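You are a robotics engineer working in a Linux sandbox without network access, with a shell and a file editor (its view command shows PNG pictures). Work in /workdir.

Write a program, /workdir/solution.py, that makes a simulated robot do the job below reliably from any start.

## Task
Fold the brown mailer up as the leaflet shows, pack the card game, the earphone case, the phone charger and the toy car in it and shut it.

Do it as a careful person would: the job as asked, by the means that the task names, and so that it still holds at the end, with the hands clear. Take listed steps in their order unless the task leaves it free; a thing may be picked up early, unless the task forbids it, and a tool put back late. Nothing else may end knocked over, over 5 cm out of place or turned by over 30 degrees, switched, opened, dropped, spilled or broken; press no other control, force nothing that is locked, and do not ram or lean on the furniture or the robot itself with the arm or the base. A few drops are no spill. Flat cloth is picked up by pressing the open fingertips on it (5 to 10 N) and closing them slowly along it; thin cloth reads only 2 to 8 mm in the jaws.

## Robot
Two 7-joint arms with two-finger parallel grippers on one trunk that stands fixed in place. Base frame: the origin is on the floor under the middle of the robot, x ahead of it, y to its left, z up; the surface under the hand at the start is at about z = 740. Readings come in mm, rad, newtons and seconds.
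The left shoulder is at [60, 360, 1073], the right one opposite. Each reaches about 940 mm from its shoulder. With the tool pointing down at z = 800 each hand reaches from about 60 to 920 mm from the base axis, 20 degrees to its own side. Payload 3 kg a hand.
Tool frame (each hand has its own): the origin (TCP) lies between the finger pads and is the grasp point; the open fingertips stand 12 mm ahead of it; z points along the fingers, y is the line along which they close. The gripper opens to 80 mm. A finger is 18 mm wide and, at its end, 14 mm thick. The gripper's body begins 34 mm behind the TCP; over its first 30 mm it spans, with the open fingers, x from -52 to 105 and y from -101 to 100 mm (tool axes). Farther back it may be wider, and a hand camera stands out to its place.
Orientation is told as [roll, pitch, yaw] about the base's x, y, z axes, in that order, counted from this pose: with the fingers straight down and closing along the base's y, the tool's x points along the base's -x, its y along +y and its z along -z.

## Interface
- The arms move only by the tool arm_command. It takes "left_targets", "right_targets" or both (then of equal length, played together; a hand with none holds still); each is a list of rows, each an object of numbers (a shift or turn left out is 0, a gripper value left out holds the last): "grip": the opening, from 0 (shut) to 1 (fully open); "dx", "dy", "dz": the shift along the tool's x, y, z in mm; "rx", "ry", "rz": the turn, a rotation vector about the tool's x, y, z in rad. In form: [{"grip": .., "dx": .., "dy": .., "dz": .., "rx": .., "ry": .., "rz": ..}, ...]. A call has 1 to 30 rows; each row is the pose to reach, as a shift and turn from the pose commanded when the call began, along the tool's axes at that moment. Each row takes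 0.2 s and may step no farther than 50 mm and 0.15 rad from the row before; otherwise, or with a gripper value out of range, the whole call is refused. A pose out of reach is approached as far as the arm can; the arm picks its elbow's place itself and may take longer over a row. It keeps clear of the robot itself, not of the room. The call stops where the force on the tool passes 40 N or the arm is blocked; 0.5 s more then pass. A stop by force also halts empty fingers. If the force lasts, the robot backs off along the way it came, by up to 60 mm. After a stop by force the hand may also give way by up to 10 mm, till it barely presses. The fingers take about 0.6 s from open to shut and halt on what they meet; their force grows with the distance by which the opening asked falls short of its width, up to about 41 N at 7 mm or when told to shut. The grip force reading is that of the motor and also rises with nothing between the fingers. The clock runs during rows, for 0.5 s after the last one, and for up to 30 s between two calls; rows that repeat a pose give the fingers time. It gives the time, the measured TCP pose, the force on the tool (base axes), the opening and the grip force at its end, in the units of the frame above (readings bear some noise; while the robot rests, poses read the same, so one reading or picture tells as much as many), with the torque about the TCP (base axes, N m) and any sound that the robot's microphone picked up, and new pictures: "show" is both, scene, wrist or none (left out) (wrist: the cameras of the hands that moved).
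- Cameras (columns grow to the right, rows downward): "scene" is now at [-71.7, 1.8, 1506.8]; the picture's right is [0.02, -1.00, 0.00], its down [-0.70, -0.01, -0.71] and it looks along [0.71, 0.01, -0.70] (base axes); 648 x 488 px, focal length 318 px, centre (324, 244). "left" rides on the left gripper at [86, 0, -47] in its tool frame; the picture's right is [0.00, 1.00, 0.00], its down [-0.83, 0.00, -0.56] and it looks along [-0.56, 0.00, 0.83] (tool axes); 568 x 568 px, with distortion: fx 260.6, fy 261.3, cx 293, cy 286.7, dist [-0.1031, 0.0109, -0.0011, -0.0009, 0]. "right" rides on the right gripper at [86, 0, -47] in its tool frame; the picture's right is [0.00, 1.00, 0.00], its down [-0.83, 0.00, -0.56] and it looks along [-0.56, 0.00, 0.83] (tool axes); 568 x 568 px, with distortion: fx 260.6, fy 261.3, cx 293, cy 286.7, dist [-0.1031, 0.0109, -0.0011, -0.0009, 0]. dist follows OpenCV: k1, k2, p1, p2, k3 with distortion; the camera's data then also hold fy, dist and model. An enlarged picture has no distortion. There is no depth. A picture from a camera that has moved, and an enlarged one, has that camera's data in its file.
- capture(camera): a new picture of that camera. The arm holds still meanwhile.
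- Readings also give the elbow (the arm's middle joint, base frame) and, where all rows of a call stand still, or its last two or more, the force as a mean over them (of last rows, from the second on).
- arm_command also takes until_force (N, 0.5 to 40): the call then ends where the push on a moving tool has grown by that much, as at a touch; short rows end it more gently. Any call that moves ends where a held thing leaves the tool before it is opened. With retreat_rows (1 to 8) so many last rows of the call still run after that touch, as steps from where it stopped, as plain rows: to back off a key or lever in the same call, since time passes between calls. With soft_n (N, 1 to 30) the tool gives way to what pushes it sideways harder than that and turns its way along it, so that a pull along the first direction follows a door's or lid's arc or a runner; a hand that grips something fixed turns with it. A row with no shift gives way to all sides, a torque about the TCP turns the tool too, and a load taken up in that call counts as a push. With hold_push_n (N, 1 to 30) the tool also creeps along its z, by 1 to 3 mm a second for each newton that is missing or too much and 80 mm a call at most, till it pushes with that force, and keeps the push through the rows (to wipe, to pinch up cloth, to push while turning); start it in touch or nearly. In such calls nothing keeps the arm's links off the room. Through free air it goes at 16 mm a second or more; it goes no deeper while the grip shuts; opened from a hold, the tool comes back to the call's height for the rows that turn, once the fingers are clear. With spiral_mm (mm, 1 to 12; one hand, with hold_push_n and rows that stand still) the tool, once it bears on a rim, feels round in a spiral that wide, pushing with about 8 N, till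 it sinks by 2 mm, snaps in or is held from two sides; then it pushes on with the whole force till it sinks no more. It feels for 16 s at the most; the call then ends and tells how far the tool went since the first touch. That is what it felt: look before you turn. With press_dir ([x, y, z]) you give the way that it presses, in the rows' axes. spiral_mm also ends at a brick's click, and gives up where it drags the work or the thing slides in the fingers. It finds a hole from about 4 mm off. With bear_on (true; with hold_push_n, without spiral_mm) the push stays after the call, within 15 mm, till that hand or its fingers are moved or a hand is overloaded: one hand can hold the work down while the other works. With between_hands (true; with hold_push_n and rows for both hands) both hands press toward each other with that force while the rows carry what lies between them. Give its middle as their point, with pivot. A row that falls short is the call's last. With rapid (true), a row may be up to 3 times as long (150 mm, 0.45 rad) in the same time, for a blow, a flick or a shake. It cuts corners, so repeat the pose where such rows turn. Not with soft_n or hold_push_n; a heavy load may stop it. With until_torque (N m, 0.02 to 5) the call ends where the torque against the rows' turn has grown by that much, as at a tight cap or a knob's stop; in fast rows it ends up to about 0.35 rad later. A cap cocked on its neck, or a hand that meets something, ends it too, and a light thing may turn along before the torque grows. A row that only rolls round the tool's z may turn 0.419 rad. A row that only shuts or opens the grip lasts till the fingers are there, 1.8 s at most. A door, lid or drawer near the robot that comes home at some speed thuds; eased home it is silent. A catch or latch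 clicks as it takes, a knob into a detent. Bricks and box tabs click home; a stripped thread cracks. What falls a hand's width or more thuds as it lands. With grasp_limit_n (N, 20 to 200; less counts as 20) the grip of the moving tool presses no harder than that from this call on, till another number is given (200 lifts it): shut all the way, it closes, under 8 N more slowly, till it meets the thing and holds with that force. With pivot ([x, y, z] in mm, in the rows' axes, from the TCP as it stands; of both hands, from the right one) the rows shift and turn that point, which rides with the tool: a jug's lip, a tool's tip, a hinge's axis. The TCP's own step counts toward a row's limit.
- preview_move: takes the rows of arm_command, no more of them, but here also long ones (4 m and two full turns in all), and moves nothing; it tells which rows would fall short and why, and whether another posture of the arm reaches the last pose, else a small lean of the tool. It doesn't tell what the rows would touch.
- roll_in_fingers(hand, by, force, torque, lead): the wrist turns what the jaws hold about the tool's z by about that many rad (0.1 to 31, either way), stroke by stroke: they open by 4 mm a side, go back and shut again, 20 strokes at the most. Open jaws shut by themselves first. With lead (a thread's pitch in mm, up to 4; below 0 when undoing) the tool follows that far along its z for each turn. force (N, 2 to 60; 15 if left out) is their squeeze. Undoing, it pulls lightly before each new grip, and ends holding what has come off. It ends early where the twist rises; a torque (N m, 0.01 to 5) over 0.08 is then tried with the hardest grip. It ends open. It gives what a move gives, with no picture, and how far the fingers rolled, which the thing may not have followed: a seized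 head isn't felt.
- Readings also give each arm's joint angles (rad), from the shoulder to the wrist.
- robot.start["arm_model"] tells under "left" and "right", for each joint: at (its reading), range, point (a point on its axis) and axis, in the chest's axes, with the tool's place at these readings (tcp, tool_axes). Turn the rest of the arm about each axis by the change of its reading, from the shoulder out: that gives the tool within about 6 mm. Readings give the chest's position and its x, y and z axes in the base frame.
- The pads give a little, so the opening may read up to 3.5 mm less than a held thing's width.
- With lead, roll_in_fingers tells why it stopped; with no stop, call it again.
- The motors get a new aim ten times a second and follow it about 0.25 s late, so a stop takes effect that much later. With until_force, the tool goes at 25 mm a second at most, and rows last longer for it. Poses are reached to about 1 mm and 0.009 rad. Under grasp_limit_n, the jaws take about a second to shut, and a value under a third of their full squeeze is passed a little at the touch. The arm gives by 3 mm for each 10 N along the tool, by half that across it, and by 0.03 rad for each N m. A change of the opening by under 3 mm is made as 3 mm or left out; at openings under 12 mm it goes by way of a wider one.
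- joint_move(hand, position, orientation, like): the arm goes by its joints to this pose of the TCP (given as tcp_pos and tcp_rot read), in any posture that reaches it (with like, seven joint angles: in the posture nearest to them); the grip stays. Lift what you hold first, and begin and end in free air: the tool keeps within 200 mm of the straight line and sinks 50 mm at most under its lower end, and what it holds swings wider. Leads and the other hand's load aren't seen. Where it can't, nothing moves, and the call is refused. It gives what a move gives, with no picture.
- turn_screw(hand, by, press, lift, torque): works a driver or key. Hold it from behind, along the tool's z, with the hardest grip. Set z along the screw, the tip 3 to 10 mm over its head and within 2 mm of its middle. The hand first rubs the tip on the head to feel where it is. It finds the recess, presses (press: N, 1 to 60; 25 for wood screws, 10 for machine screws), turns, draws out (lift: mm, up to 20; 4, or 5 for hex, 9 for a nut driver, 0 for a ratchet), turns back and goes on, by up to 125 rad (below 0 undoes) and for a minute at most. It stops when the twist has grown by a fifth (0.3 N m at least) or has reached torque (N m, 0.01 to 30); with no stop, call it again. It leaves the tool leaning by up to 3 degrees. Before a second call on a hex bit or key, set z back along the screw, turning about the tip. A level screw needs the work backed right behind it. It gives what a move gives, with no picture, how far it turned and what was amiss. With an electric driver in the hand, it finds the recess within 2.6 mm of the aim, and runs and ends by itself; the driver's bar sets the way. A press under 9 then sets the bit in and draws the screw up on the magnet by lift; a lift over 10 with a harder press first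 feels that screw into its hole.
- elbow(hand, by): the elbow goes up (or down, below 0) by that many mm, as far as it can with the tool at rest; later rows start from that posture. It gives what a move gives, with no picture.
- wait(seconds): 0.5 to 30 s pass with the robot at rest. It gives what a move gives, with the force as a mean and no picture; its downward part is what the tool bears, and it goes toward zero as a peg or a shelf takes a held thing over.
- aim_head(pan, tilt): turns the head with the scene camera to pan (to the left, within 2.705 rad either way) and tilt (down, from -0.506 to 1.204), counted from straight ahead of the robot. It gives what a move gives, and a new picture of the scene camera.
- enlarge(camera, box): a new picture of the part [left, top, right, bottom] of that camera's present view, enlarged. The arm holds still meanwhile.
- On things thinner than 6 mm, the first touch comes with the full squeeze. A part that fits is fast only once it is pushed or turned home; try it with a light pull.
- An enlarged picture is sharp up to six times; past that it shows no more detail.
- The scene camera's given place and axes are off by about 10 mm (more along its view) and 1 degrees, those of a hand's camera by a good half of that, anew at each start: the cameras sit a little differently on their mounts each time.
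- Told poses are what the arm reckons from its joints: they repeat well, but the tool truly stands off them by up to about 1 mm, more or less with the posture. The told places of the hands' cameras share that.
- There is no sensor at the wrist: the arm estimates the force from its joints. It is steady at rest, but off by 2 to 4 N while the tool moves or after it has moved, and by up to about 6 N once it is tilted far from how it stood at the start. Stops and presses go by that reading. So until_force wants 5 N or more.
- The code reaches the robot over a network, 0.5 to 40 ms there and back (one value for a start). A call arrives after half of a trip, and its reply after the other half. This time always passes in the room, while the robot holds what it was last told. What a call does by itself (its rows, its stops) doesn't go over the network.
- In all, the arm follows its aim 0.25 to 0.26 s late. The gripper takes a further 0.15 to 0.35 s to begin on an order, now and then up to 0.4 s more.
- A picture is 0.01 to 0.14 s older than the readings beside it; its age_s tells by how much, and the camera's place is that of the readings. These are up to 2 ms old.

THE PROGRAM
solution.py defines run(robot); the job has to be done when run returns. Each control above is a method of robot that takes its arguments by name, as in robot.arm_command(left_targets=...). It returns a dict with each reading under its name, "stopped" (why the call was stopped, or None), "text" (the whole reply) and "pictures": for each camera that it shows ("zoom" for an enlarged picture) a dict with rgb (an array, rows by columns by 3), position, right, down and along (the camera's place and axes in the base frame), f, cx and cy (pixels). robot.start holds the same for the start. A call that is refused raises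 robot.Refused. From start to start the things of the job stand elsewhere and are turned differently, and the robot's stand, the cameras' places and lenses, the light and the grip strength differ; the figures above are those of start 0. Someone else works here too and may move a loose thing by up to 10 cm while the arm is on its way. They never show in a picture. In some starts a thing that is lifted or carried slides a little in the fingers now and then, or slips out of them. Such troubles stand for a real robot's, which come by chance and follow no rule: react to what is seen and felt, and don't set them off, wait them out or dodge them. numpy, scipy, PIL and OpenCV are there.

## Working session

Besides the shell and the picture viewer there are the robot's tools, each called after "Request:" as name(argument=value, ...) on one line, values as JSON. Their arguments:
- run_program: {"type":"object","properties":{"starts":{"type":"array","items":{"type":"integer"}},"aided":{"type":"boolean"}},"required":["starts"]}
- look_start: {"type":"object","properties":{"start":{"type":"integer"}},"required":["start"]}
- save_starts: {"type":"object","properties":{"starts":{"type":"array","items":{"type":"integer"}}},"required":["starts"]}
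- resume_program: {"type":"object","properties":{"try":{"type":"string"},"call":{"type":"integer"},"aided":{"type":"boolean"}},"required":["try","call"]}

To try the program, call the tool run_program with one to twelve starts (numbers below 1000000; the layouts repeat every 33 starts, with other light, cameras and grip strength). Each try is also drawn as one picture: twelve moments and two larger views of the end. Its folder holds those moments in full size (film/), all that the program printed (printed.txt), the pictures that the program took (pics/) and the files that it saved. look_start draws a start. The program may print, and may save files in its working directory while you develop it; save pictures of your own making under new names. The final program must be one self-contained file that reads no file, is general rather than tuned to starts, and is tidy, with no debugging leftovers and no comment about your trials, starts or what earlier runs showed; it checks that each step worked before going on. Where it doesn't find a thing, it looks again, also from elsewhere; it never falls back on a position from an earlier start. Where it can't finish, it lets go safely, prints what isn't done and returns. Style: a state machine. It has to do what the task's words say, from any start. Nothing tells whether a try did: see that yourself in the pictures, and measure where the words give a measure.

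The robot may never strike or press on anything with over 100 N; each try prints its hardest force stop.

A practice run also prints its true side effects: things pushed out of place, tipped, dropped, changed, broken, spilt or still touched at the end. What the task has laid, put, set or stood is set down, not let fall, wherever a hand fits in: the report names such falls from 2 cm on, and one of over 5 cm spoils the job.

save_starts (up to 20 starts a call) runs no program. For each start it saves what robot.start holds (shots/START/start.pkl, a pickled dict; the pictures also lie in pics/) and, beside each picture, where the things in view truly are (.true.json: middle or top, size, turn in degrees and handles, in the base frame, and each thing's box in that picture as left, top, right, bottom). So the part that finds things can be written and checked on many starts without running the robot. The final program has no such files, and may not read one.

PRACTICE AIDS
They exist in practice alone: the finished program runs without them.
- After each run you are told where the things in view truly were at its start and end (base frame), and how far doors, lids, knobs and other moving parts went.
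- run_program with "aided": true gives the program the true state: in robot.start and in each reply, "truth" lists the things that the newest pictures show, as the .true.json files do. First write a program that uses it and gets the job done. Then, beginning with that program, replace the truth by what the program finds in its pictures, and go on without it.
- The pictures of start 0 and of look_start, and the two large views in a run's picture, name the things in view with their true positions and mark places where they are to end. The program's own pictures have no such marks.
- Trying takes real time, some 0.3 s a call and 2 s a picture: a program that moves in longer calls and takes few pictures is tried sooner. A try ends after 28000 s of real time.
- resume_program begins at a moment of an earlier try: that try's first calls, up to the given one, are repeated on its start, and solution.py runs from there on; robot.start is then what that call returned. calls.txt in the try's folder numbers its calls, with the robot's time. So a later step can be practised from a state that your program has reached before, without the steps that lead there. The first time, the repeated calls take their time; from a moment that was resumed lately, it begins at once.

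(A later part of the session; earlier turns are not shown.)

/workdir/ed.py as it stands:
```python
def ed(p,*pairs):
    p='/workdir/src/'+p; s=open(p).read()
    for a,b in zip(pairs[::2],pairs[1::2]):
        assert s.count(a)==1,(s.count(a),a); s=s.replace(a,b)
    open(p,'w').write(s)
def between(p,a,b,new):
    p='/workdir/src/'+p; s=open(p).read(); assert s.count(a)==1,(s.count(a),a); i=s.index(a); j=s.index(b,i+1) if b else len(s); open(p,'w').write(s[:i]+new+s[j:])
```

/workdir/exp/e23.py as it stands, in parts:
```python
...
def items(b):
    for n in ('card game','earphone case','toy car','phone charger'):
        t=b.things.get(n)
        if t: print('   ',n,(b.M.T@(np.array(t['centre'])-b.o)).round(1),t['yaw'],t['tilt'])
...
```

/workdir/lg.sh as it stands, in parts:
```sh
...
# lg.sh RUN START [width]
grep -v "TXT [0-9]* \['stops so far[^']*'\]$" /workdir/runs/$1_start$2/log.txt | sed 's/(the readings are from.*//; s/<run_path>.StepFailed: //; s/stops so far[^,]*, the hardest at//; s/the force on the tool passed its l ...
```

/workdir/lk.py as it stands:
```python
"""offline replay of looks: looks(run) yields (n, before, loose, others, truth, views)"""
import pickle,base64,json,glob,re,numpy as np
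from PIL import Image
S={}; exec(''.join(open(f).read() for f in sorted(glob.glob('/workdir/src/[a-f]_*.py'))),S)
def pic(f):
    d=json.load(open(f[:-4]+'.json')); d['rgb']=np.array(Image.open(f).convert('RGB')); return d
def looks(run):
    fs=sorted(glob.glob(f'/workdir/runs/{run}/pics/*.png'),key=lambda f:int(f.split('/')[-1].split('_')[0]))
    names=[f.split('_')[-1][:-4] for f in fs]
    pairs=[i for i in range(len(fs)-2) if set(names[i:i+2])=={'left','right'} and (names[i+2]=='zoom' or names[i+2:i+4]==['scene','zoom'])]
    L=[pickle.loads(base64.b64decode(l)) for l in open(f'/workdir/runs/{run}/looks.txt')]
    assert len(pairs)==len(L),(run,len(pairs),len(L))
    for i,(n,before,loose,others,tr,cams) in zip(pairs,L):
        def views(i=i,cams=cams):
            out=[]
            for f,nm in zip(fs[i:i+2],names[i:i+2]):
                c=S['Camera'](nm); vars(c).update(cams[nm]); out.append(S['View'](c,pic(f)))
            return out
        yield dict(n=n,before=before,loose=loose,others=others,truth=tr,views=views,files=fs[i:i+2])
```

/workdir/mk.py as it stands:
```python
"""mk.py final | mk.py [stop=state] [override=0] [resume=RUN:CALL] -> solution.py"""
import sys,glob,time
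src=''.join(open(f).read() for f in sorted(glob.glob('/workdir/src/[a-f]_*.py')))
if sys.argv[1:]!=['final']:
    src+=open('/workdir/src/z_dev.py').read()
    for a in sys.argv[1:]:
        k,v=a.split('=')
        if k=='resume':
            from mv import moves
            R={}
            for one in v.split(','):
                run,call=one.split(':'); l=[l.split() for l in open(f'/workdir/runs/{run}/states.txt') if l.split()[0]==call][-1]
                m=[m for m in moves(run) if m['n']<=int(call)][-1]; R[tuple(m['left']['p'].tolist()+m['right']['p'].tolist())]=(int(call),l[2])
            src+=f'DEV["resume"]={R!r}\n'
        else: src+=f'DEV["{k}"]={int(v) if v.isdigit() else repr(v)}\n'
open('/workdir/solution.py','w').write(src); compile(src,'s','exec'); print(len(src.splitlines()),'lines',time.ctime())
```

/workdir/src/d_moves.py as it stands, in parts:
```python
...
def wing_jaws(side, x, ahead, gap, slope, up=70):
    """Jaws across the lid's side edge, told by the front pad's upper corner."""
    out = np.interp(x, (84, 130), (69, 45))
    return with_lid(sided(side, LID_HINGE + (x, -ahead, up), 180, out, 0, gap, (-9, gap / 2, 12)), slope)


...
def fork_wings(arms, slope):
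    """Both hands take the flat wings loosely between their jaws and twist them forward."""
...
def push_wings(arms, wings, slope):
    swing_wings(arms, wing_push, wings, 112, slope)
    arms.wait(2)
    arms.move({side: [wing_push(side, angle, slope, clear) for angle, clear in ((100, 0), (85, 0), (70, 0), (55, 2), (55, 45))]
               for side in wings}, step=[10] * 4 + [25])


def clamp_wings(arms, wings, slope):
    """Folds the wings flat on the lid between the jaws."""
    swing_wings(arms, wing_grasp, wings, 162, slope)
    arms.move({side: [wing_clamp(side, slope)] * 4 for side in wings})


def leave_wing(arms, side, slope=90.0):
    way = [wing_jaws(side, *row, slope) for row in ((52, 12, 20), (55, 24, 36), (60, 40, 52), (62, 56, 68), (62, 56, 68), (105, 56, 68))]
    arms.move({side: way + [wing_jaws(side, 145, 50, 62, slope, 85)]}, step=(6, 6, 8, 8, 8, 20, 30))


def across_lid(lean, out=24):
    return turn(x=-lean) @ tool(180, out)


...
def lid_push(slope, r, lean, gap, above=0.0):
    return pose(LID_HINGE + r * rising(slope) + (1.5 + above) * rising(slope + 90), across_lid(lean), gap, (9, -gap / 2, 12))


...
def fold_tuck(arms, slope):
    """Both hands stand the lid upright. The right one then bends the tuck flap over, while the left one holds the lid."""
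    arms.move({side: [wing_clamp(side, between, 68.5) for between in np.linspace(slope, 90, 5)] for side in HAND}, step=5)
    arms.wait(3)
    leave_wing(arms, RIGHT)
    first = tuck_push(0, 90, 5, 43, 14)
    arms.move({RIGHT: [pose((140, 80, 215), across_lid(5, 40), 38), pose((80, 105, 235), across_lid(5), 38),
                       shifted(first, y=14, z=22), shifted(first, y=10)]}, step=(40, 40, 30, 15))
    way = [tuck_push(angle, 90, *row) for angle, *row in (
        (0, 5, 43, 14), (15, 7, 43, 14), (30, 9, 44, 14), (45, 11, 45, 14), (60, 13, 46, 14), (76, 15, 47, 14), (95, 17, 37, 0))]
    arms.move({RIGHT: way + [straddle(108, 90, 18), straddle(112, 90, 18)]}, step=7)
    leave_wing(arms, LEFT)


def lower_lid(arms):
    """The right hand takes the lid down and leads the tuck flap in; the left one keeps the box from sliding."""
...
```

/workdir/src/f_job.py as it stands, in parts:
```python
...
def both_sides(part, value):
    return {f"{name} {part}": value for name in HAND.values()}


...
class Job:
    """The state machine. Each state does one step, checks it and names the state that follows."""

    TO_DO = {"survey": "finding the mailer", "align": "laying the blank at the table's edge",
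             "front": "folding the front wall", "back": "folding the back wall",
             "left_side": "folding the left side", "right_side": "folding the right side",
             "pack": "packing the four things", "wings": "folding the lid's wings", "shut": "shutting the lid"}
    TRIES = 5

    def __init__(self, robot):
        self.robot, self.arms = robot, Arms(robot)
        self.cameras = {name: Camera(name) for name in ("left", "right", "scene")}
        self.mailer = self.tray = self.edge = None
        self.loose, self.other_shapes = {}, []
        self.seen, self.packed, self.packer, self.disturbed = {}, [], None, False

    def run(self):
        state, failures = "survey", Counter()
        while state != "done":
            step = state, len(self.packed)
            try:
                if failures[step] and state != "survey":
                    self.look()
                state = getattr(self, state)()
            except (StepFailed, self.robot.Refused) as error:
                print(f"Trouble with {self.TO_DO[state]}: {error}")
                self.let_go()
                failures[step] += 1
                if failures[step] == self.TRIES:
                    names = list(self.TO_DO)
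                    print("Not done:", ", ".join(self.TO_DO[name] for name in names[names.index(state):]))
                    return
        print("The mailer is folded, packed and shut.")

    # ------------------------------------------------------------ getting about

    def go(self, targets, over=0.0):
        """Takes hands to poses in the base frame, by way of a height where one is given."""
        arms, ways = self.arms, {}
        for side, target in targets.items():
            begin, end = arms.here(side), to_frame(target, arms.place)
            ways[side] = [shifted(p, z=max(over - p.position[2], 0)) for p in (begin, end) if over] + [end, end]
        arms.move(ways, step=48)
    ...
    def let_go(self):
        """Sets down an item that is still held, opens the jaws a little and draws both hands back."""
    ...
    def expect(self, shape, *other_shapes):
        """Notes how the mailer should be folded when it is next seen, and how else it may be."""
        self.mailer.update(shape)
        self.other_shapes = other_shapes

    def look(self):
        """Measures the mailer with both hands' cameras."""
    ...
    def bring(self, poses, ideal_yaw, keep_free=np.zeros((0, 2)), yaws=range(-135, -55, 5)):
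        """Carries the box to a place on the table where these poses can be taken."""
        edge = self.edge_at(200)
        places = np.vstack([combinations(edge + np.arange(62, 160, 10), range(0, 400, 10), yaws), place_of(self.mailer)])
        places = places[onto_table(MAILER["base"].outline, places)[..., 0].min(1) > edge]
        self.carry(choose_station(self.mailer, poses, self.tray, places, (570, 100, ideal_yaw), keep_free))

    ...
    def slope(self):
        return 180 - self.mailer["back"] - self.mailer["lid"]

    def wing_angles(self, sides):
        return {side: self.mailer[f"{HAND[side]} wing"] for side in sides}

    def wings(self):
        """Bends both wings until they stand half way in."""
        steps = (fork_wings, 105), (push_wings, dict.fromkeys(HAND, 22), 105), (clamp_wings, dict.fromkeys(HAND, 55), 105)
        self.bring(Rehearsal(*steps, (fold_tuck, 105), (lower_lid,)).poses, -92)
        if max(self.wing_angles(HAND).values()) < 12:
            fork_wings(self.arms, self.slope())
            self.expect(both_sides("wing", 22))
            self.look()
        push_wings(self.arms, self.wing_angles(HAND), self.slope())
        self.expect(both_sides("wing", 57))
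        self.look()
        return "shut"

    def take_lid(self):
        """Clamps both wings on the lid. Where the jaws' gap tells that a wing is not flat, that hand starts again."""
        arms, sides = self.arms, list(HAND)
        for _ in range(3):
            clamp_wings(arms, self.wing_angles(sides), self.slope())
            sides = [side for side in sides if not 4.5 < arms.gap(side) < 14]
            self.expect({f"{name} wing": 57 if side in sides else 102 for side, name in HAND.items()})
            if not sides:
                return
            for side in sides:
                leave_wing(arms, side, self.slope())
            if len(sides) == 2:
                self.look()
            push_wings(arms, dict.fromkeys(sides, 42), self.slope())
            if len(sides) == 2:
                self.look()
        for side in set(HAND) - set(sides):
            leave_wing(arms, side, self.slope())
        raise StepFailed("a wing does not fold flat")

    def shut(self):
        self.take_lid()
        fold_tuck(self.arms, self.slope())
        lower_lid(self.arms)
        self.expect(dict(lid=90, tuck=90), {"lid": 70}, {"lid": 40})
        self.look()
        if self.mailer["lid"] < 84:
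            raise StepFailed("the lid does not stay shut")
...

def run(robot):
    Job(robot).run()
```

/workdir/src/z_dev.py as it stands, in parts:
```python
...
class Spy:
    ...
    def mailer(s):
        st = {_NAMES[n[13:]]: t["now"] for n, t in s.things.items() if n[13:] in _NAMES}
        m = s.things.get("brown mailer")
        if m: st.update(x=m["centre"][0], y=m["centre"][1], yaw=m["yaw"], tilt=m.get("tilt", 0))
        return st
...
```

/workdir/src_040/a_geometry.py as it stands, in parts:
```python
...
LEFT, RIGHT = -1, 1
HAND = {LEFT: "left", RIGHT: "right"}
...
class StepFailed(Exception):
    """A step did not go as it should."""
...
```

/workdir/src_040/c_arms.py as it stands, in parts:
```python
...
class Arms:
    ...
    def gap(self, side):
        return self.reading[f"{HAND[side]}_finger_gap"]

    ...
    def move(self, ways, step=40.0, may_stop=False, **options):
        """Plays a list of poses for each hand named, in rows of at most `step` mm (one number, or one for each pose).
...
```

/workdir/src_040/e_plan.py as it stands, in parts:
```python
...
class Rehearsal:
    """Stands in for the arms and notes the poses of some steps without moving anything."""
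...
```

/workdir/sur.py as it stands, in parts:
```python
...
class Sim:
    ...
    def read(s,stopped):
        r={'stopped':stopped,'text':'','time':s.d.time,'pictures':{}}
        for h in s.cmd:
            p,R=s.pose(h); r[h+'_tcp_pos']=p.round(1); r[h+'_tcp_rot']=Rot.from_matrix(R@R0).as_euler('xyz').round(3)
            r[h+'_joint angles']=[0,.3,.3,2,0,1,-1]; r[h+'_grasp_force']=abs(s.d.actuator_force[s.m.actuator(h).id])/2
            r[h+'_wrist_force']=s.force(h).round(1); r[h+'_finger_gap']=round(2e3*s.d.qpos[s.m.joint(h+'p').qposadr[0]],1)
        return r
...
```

```bash
cd /workdir && python - <<'EOF'
from ed import *
between('f_job.py','    def wings(self):','def run(robot):','''    def wings(self):
        """Bends both wings until they stand half way in."""
        if self.slope() < 60:
            return "press"
        steps = (fork_wings, 105), (push_wings, dict.fromkeys(HAND, 22), 105), (clamp_wings, dict.fromkeys(HAND, 55), 105)
        self.bring(Rehearsal(*steps, (fold_tuck, 105), (lower_lid,)).poses, -92)
        if max(self.wing_angles(HAND).values()) < 12:
            fork_wings(self.arms, self.slope())
            self.expect(both_sides("wing", 22))
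            self.look()
        if max(self.wing_angles(HAND).values()) < 50:
            push_wings(self.arms, self.wing_angles(HAND), self.slope())
            self.expect(both_sides("wing", 57))
            self.look()
        return "shut"

    def take_lid(self):
        """Clamps both wings on the lid. If the jaws' gap tells that one is not flat, it is bent again while the other is held."""
        arms, sides = self.arms, list(HAND)
        for tries_left in (2, 1, 0):
            clamp_wings(arms, self.wing_angles(sides), self.slope())
            sides = [side for side in sides if not 1.5 < arms.gap(side) < 14]
            self.expect({f"{name} wing": 42 if side in sides else 102 for side, name in HAND.items()})
            if not sides:
                return
            if len(sides) == 2 or not tries_left:
                leave_wings(arms, HAND, self.slope())
                raise StepFailed("a wing does not fold flat")
            leave_wings(arms, sides, self.slope())
            push_wings(arms, self.wing_angles(sides), self.slope())
            self.expect({f"{HAND[sides[0]]} wing": 57})

    def shut(self):
        self.take_lid()
        fold_tuck(self.arms, self.slope())
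        self.expect(dict(lid=90, tuck=90), *(dict(lid=angle, tuck=55) for angle in (70, 45, 20, 0)))
        lower_lid(self.arms)
        self.look()
        return "press"

    def press(self):
        """Sees to it that the lid is home."""
        if 60 < self.mailer["lid"] < 84:
            press_lid(self.arms)
            self.look()
        if self.mailer["lid"] < 84:
            raise StepFailed("the lid does not stay shut")
        return "done"


''')
between('f_job.py','    def run(self):','    # ------------------------------------------------------------ getting about','''    def run(self):
        state, failures, failed = "survey", Counter(), False
        while state != "done":
            try:
                if failed and state != "survey":
                    self.look()
                state, failed = getattr(self, state)(), False
            except (StepFailed, self.robot.Refused) as error:
                print(f"Trouble with {self.TO_DO[state]}: {error}")
                self.let_go()
                failures[state, len(self.packed)] += 1
                if failures[state, len(self.packed)] == self.TRIES:
                    names = list(self.TO_DO)
                    print("Not done:", ", ".join(self.TO_DO[name] for name in names[names.index(state):]))
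                    return
                state, failed = self.AGAIN_FROM.get(state, state), True
        print("The mailer is folded, packed and shut.")

''')
ed('f_job.py','''"wings": "folding the lid's wings", "shut": "shutting the lid"}
''','''"wings": "folding the lid's wings",
             "shut": "shutting the lid", "press": "pressing the lid home"}
    AGAIN_FROM = {"shut": "wings", "press": "wings"}
''')
between('d_moves.py','def leave_wing(arms','def across_lid(','''def leave_wings(arms, sides, slope):
    rows = (52, 12, 20), (55, 24, 36), (60, 40, 52), (62, 56, 68), (62, 56, 68), (105, 56, 68)
    arms.move({side: [wing_jaws(side, *row, slope) for row in rows] + [wing_jaws(side, 145, 50, 62, slope, 85)]
               for side in sides}, step=(6, 6, 8, 8, 8, 20, 30))


''')
ed('d_moves.py','leave_wing(arms, RIGHT)','leave_wings(arms, [RIGHT], 90)','leave_wing(arms, LEFT)','leave_wings(arms, [LEFT], 90)')
open('src/d_moves.py','a').write('''

def press_lid(arms):
    arms.move({RIGHT: [lid_push(0, 80, -20, 64, above) for above in (110, 45, 10, -4, -4, 10, 90)]}, step=(45, 30, 8, 3, 3, 8, 30))
''')
EOF
tail -12 src/d_moves.py | cut -c1-150
(timeout 500 python mock.py 10 > mock/10.out 2>&1 &) ; timeout 500 python mock.py 6 > mock/6.out 2>&1; sleep 12; for i in 6 10; do grep -v "spot\|^PACK\|ALIGN\|look.*ok" mock/$i.out | cut -c1-150 | tail -42; done
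```

```text
    arms.move({LEFT: [pose((-170, 110, 150), tool(350, -25, 15), 70), pose((-130, 105, 100), tool(300, -18, 20), 70),
                      shifted(backstop(80, 50), x=-25), backstop(72, 39), backstop(58, 39)]}, step=(40, 40, 40, 25, 8))
    way = [straddle(*row) for row in ((116, 40, -22), (120, 35, -24), (122, 30, -24), (121, 26, -24), (117, 22, -24))]
    way += [lid_push(slope, r, -24, gap) for slope, r, gap in ((20, 73, 46), (17, 72, 56), (13, 71, 64), (8, 70, 64))]
    arms.move({RIGHT: way + [lid_push(0, 69, -20, 64), lid_push(0, 69, -20, 64, -5)]}, step=[5] * 10 + [3])
    arms.move({RIGHT: [lid_push(0, 69, -20, 64, above) for above in (10, 90)],
               LEFT: [backstop(70, 48), shifted(backstop(85, 110), x=-70)]}, step=(8, 30))



def press_lid(arms):
    arms.move({RIGHT: [lid_push(0, 80, -20, 64, above) for above in (110, 45, 10, -4, -4, 10, 90)]}, step=(45, 30, 8, 3, 3, 8, 30))
The mailer is folded, packed and shut.
SURVEY  #0 t0
FRONT  #25 t26
BACK  #35 t45
      touch left.box>tuck:10 left.box>lid:3 left.box>Lw:2 right.pilot>tuck:2 right.box>lid:6 right.box>tuck:2
LEFT_SIDE  #48 t82
    station [566.1 100.  -95. ] tray [ 714. -252.  140.]
    leave_ear #69 t125 g30/2 back=83 lid=-16 x=569 y=102 yaw=-95
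      TXT 72 ['heard: click, click']
RIGHT_SIDE  #79 t143
    station [566.1 180.  -85. ] tray [ 714. -252.  140.]
      TXT 98 ['stopped in row 2: touch']
      touch right.box>Rw:5 right.box>lid:2
    leave_ear #100 t182 g2/30 front=88 lid=-20 Rwi=8 x=570 y=179 yaw=-84
      TXT 103 ['heard: click, click']
    station [566.8 179.9 -84.9] tray [ 714. -252.  140.]
      touch right.palm>Lt:1
      TXT 135 ['stopped in row 15: touch']
WINGS 4 #173 t293
    station [566.1 100.  -90. ] tray [ 714. -252.  140.]
    fork_wings #189 t316 g36/36 back=88 front=85 Lwi=19 lid=-13 Rwi=19 x=564 y=102 yaw=-89
    push_wings #198 t329 g-0/-0 back=86 front=85 Lwi=52 lid=-11 Rwi=52 x=564 y=102 yaw=-89
SHUT 4 #203 t332
      touch right.palm>Rw:3
    clamp_wings #206 t339 g3/3 back=87 front=85 Lwi=179 lid=-12 Rwi=180 x=560 y=92 yaw=-89
    fold_tuck #213 t356 g62/38 back=88 front=85 Lwi=104 lid=4 Rwi=102 tuck=109 x=561 y=91 yaw=-90
    lower_lid #218 t370 g70/64 front=85 Lwi=104 lid=92 Rwi=102 tuck=87 x=563 y=90 yaw=-89
PRESS 4 #223 t375

IK []
The mailer is folded, packed and shut.
SURVEY  #0 t0
FRONT  #26 t27
BACK  #36 t47
      touch left.box>tuck:11 left.box>lid:6 left.box>Lw:2 right.pilot>tuck:3 right.box>lid:5 right.box>tuck:2
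LEFT_SIDE  #49 t83
    station [ 547.8  240.  -100. ] tray [670.  -4. 156.]
    leave_ear #70 t127 g30/2 back=83 lid=-17 x=551 y=241 yaw=-100
      TXT 73 ['heard: click, click']
RIGHT_SIDE  #80 t145
    station [ 577.8  290.  -125. ] tray [670.  -4. 156.]
      TXT 99 ['stopped in row 3: touch']
      touch right.box>Rw:5 right.box>lid:1
    leave_ear #101 t185 g2/30 front=88 lid=-20 Rwi=3 x=580 y=287 yaw=-124
      TXT 104 ['heard: click, click']
    station [567.8 320.  -90. ] tray [670.  -4. 156.]
      touch left.palm>Lt:1
      TXT 148 ['stopped in row 15: touch']
WINGS 4 #186 t325
    station [547.8 200.  -95. ] tray [670.  -4. 156.]
    fork_wings #202 t348 g36/36 back=88 front=85 Lwi=18 lid=-13 Rwi=19 x=546 y=201 yaw=-94
    push_wings #211 t360 g-0/-0 back=86 front=85 Lwi=52 lid=-12 Rwi=53 x=546 y=201 yaw=-94
SHUT 4 #216 t364
    clamp_wings #219 t370 g3/3 back=87 front=85 Lwi=180 lid=-13 Rwi=180 x=541 y=196 yaw=-94
    fold_tuck #226 t387 g62/38 back=87 front=85 Lwi=104 lid=6 Rwi=102 tuck=109 x=541 y=196 yaw=-94
    lower_lid #231 t401 g70/64 front=85 Lwi=104 lid=92 Rwi=102 tuck=87 x=544 y=195 yaw=-94
PRESS 4 #236 t406

IK []
```

```bash
cd /workdir && python - <<'EOF'
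s=open('src/d_moves.py').read().replace('\n\n\n\ndef press_lid','\n\n\ndef press_lid'); open('src/d_moves.py','w').write(s)
EOF
for s in 1 4 8; do n=$(grep -m1 "^SHUT" runs/040_start$s/log.txt | sed 's/.*#\([0-9]*\).*/\1/'); sed -n "$((n-3)),$((n))p" runs/040_start$s/calls.txt | tr '\n' '|'; echo; done; python mk.py resume=040_start1:212,040_start4:191,040_start8:191 as=wings
```

```text
209 385.3 s arm_command|210 385.3 s capture|211 385.3 s capture|212 385.5 s enlarge|
188 355.7 s arm_command|189 355.8 s capture|190 355.8 s capture|191 356.0 s enlarge|
188 349.7 s arm_command|189 349.7 s capture|190 349.8 s capture|191 349.9 s enlarge|
1676 lines Sun Jan  3 12:55:00 2027
```

```bash
cd /workdir && ls && wc -l src/*.py solution.py
```

```text
__pycache__
c1.py
c2.py
cho.py
cho_v1.py
cho_v4.py
cho_v5.py
clr.py
clr2.py
ed.py
exp
fithand.py
geo.py
ik.py
lay.pkl
lg.sh
lib.py
lib0.py
lk.py
m1.py
mk.py
mk.sh
mock
mock.py
mont.py
mv.py
n1.py
o1.txt
o2.txt
p2.py
p3.py
p4.py
pics
plan.py
rect.py
runs
sb.py
sh.sh
shots
slip.py
solution.py
src
src_038
src_040
st1.pkl
st2.pkl
st3.pkl
st4.pkl
start0
sur.py
t0.py
t1.py
t2.py
t3.py
t4.py
t5.py
t6.py
t7.py
top.py
v1.py
v2.py
v3.py
v4.py
v5.py
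v6.py
v7.py
vt.py
   151 src/a_geometry.py
   238 src/b_vision.py
   173 src/c_arms.py
   443 src/d_moves.py
    99 src/e_plan.py
   482 src/f_job.py
    88 src/z_dev.py
  1676 solution.py
  3350 total
```

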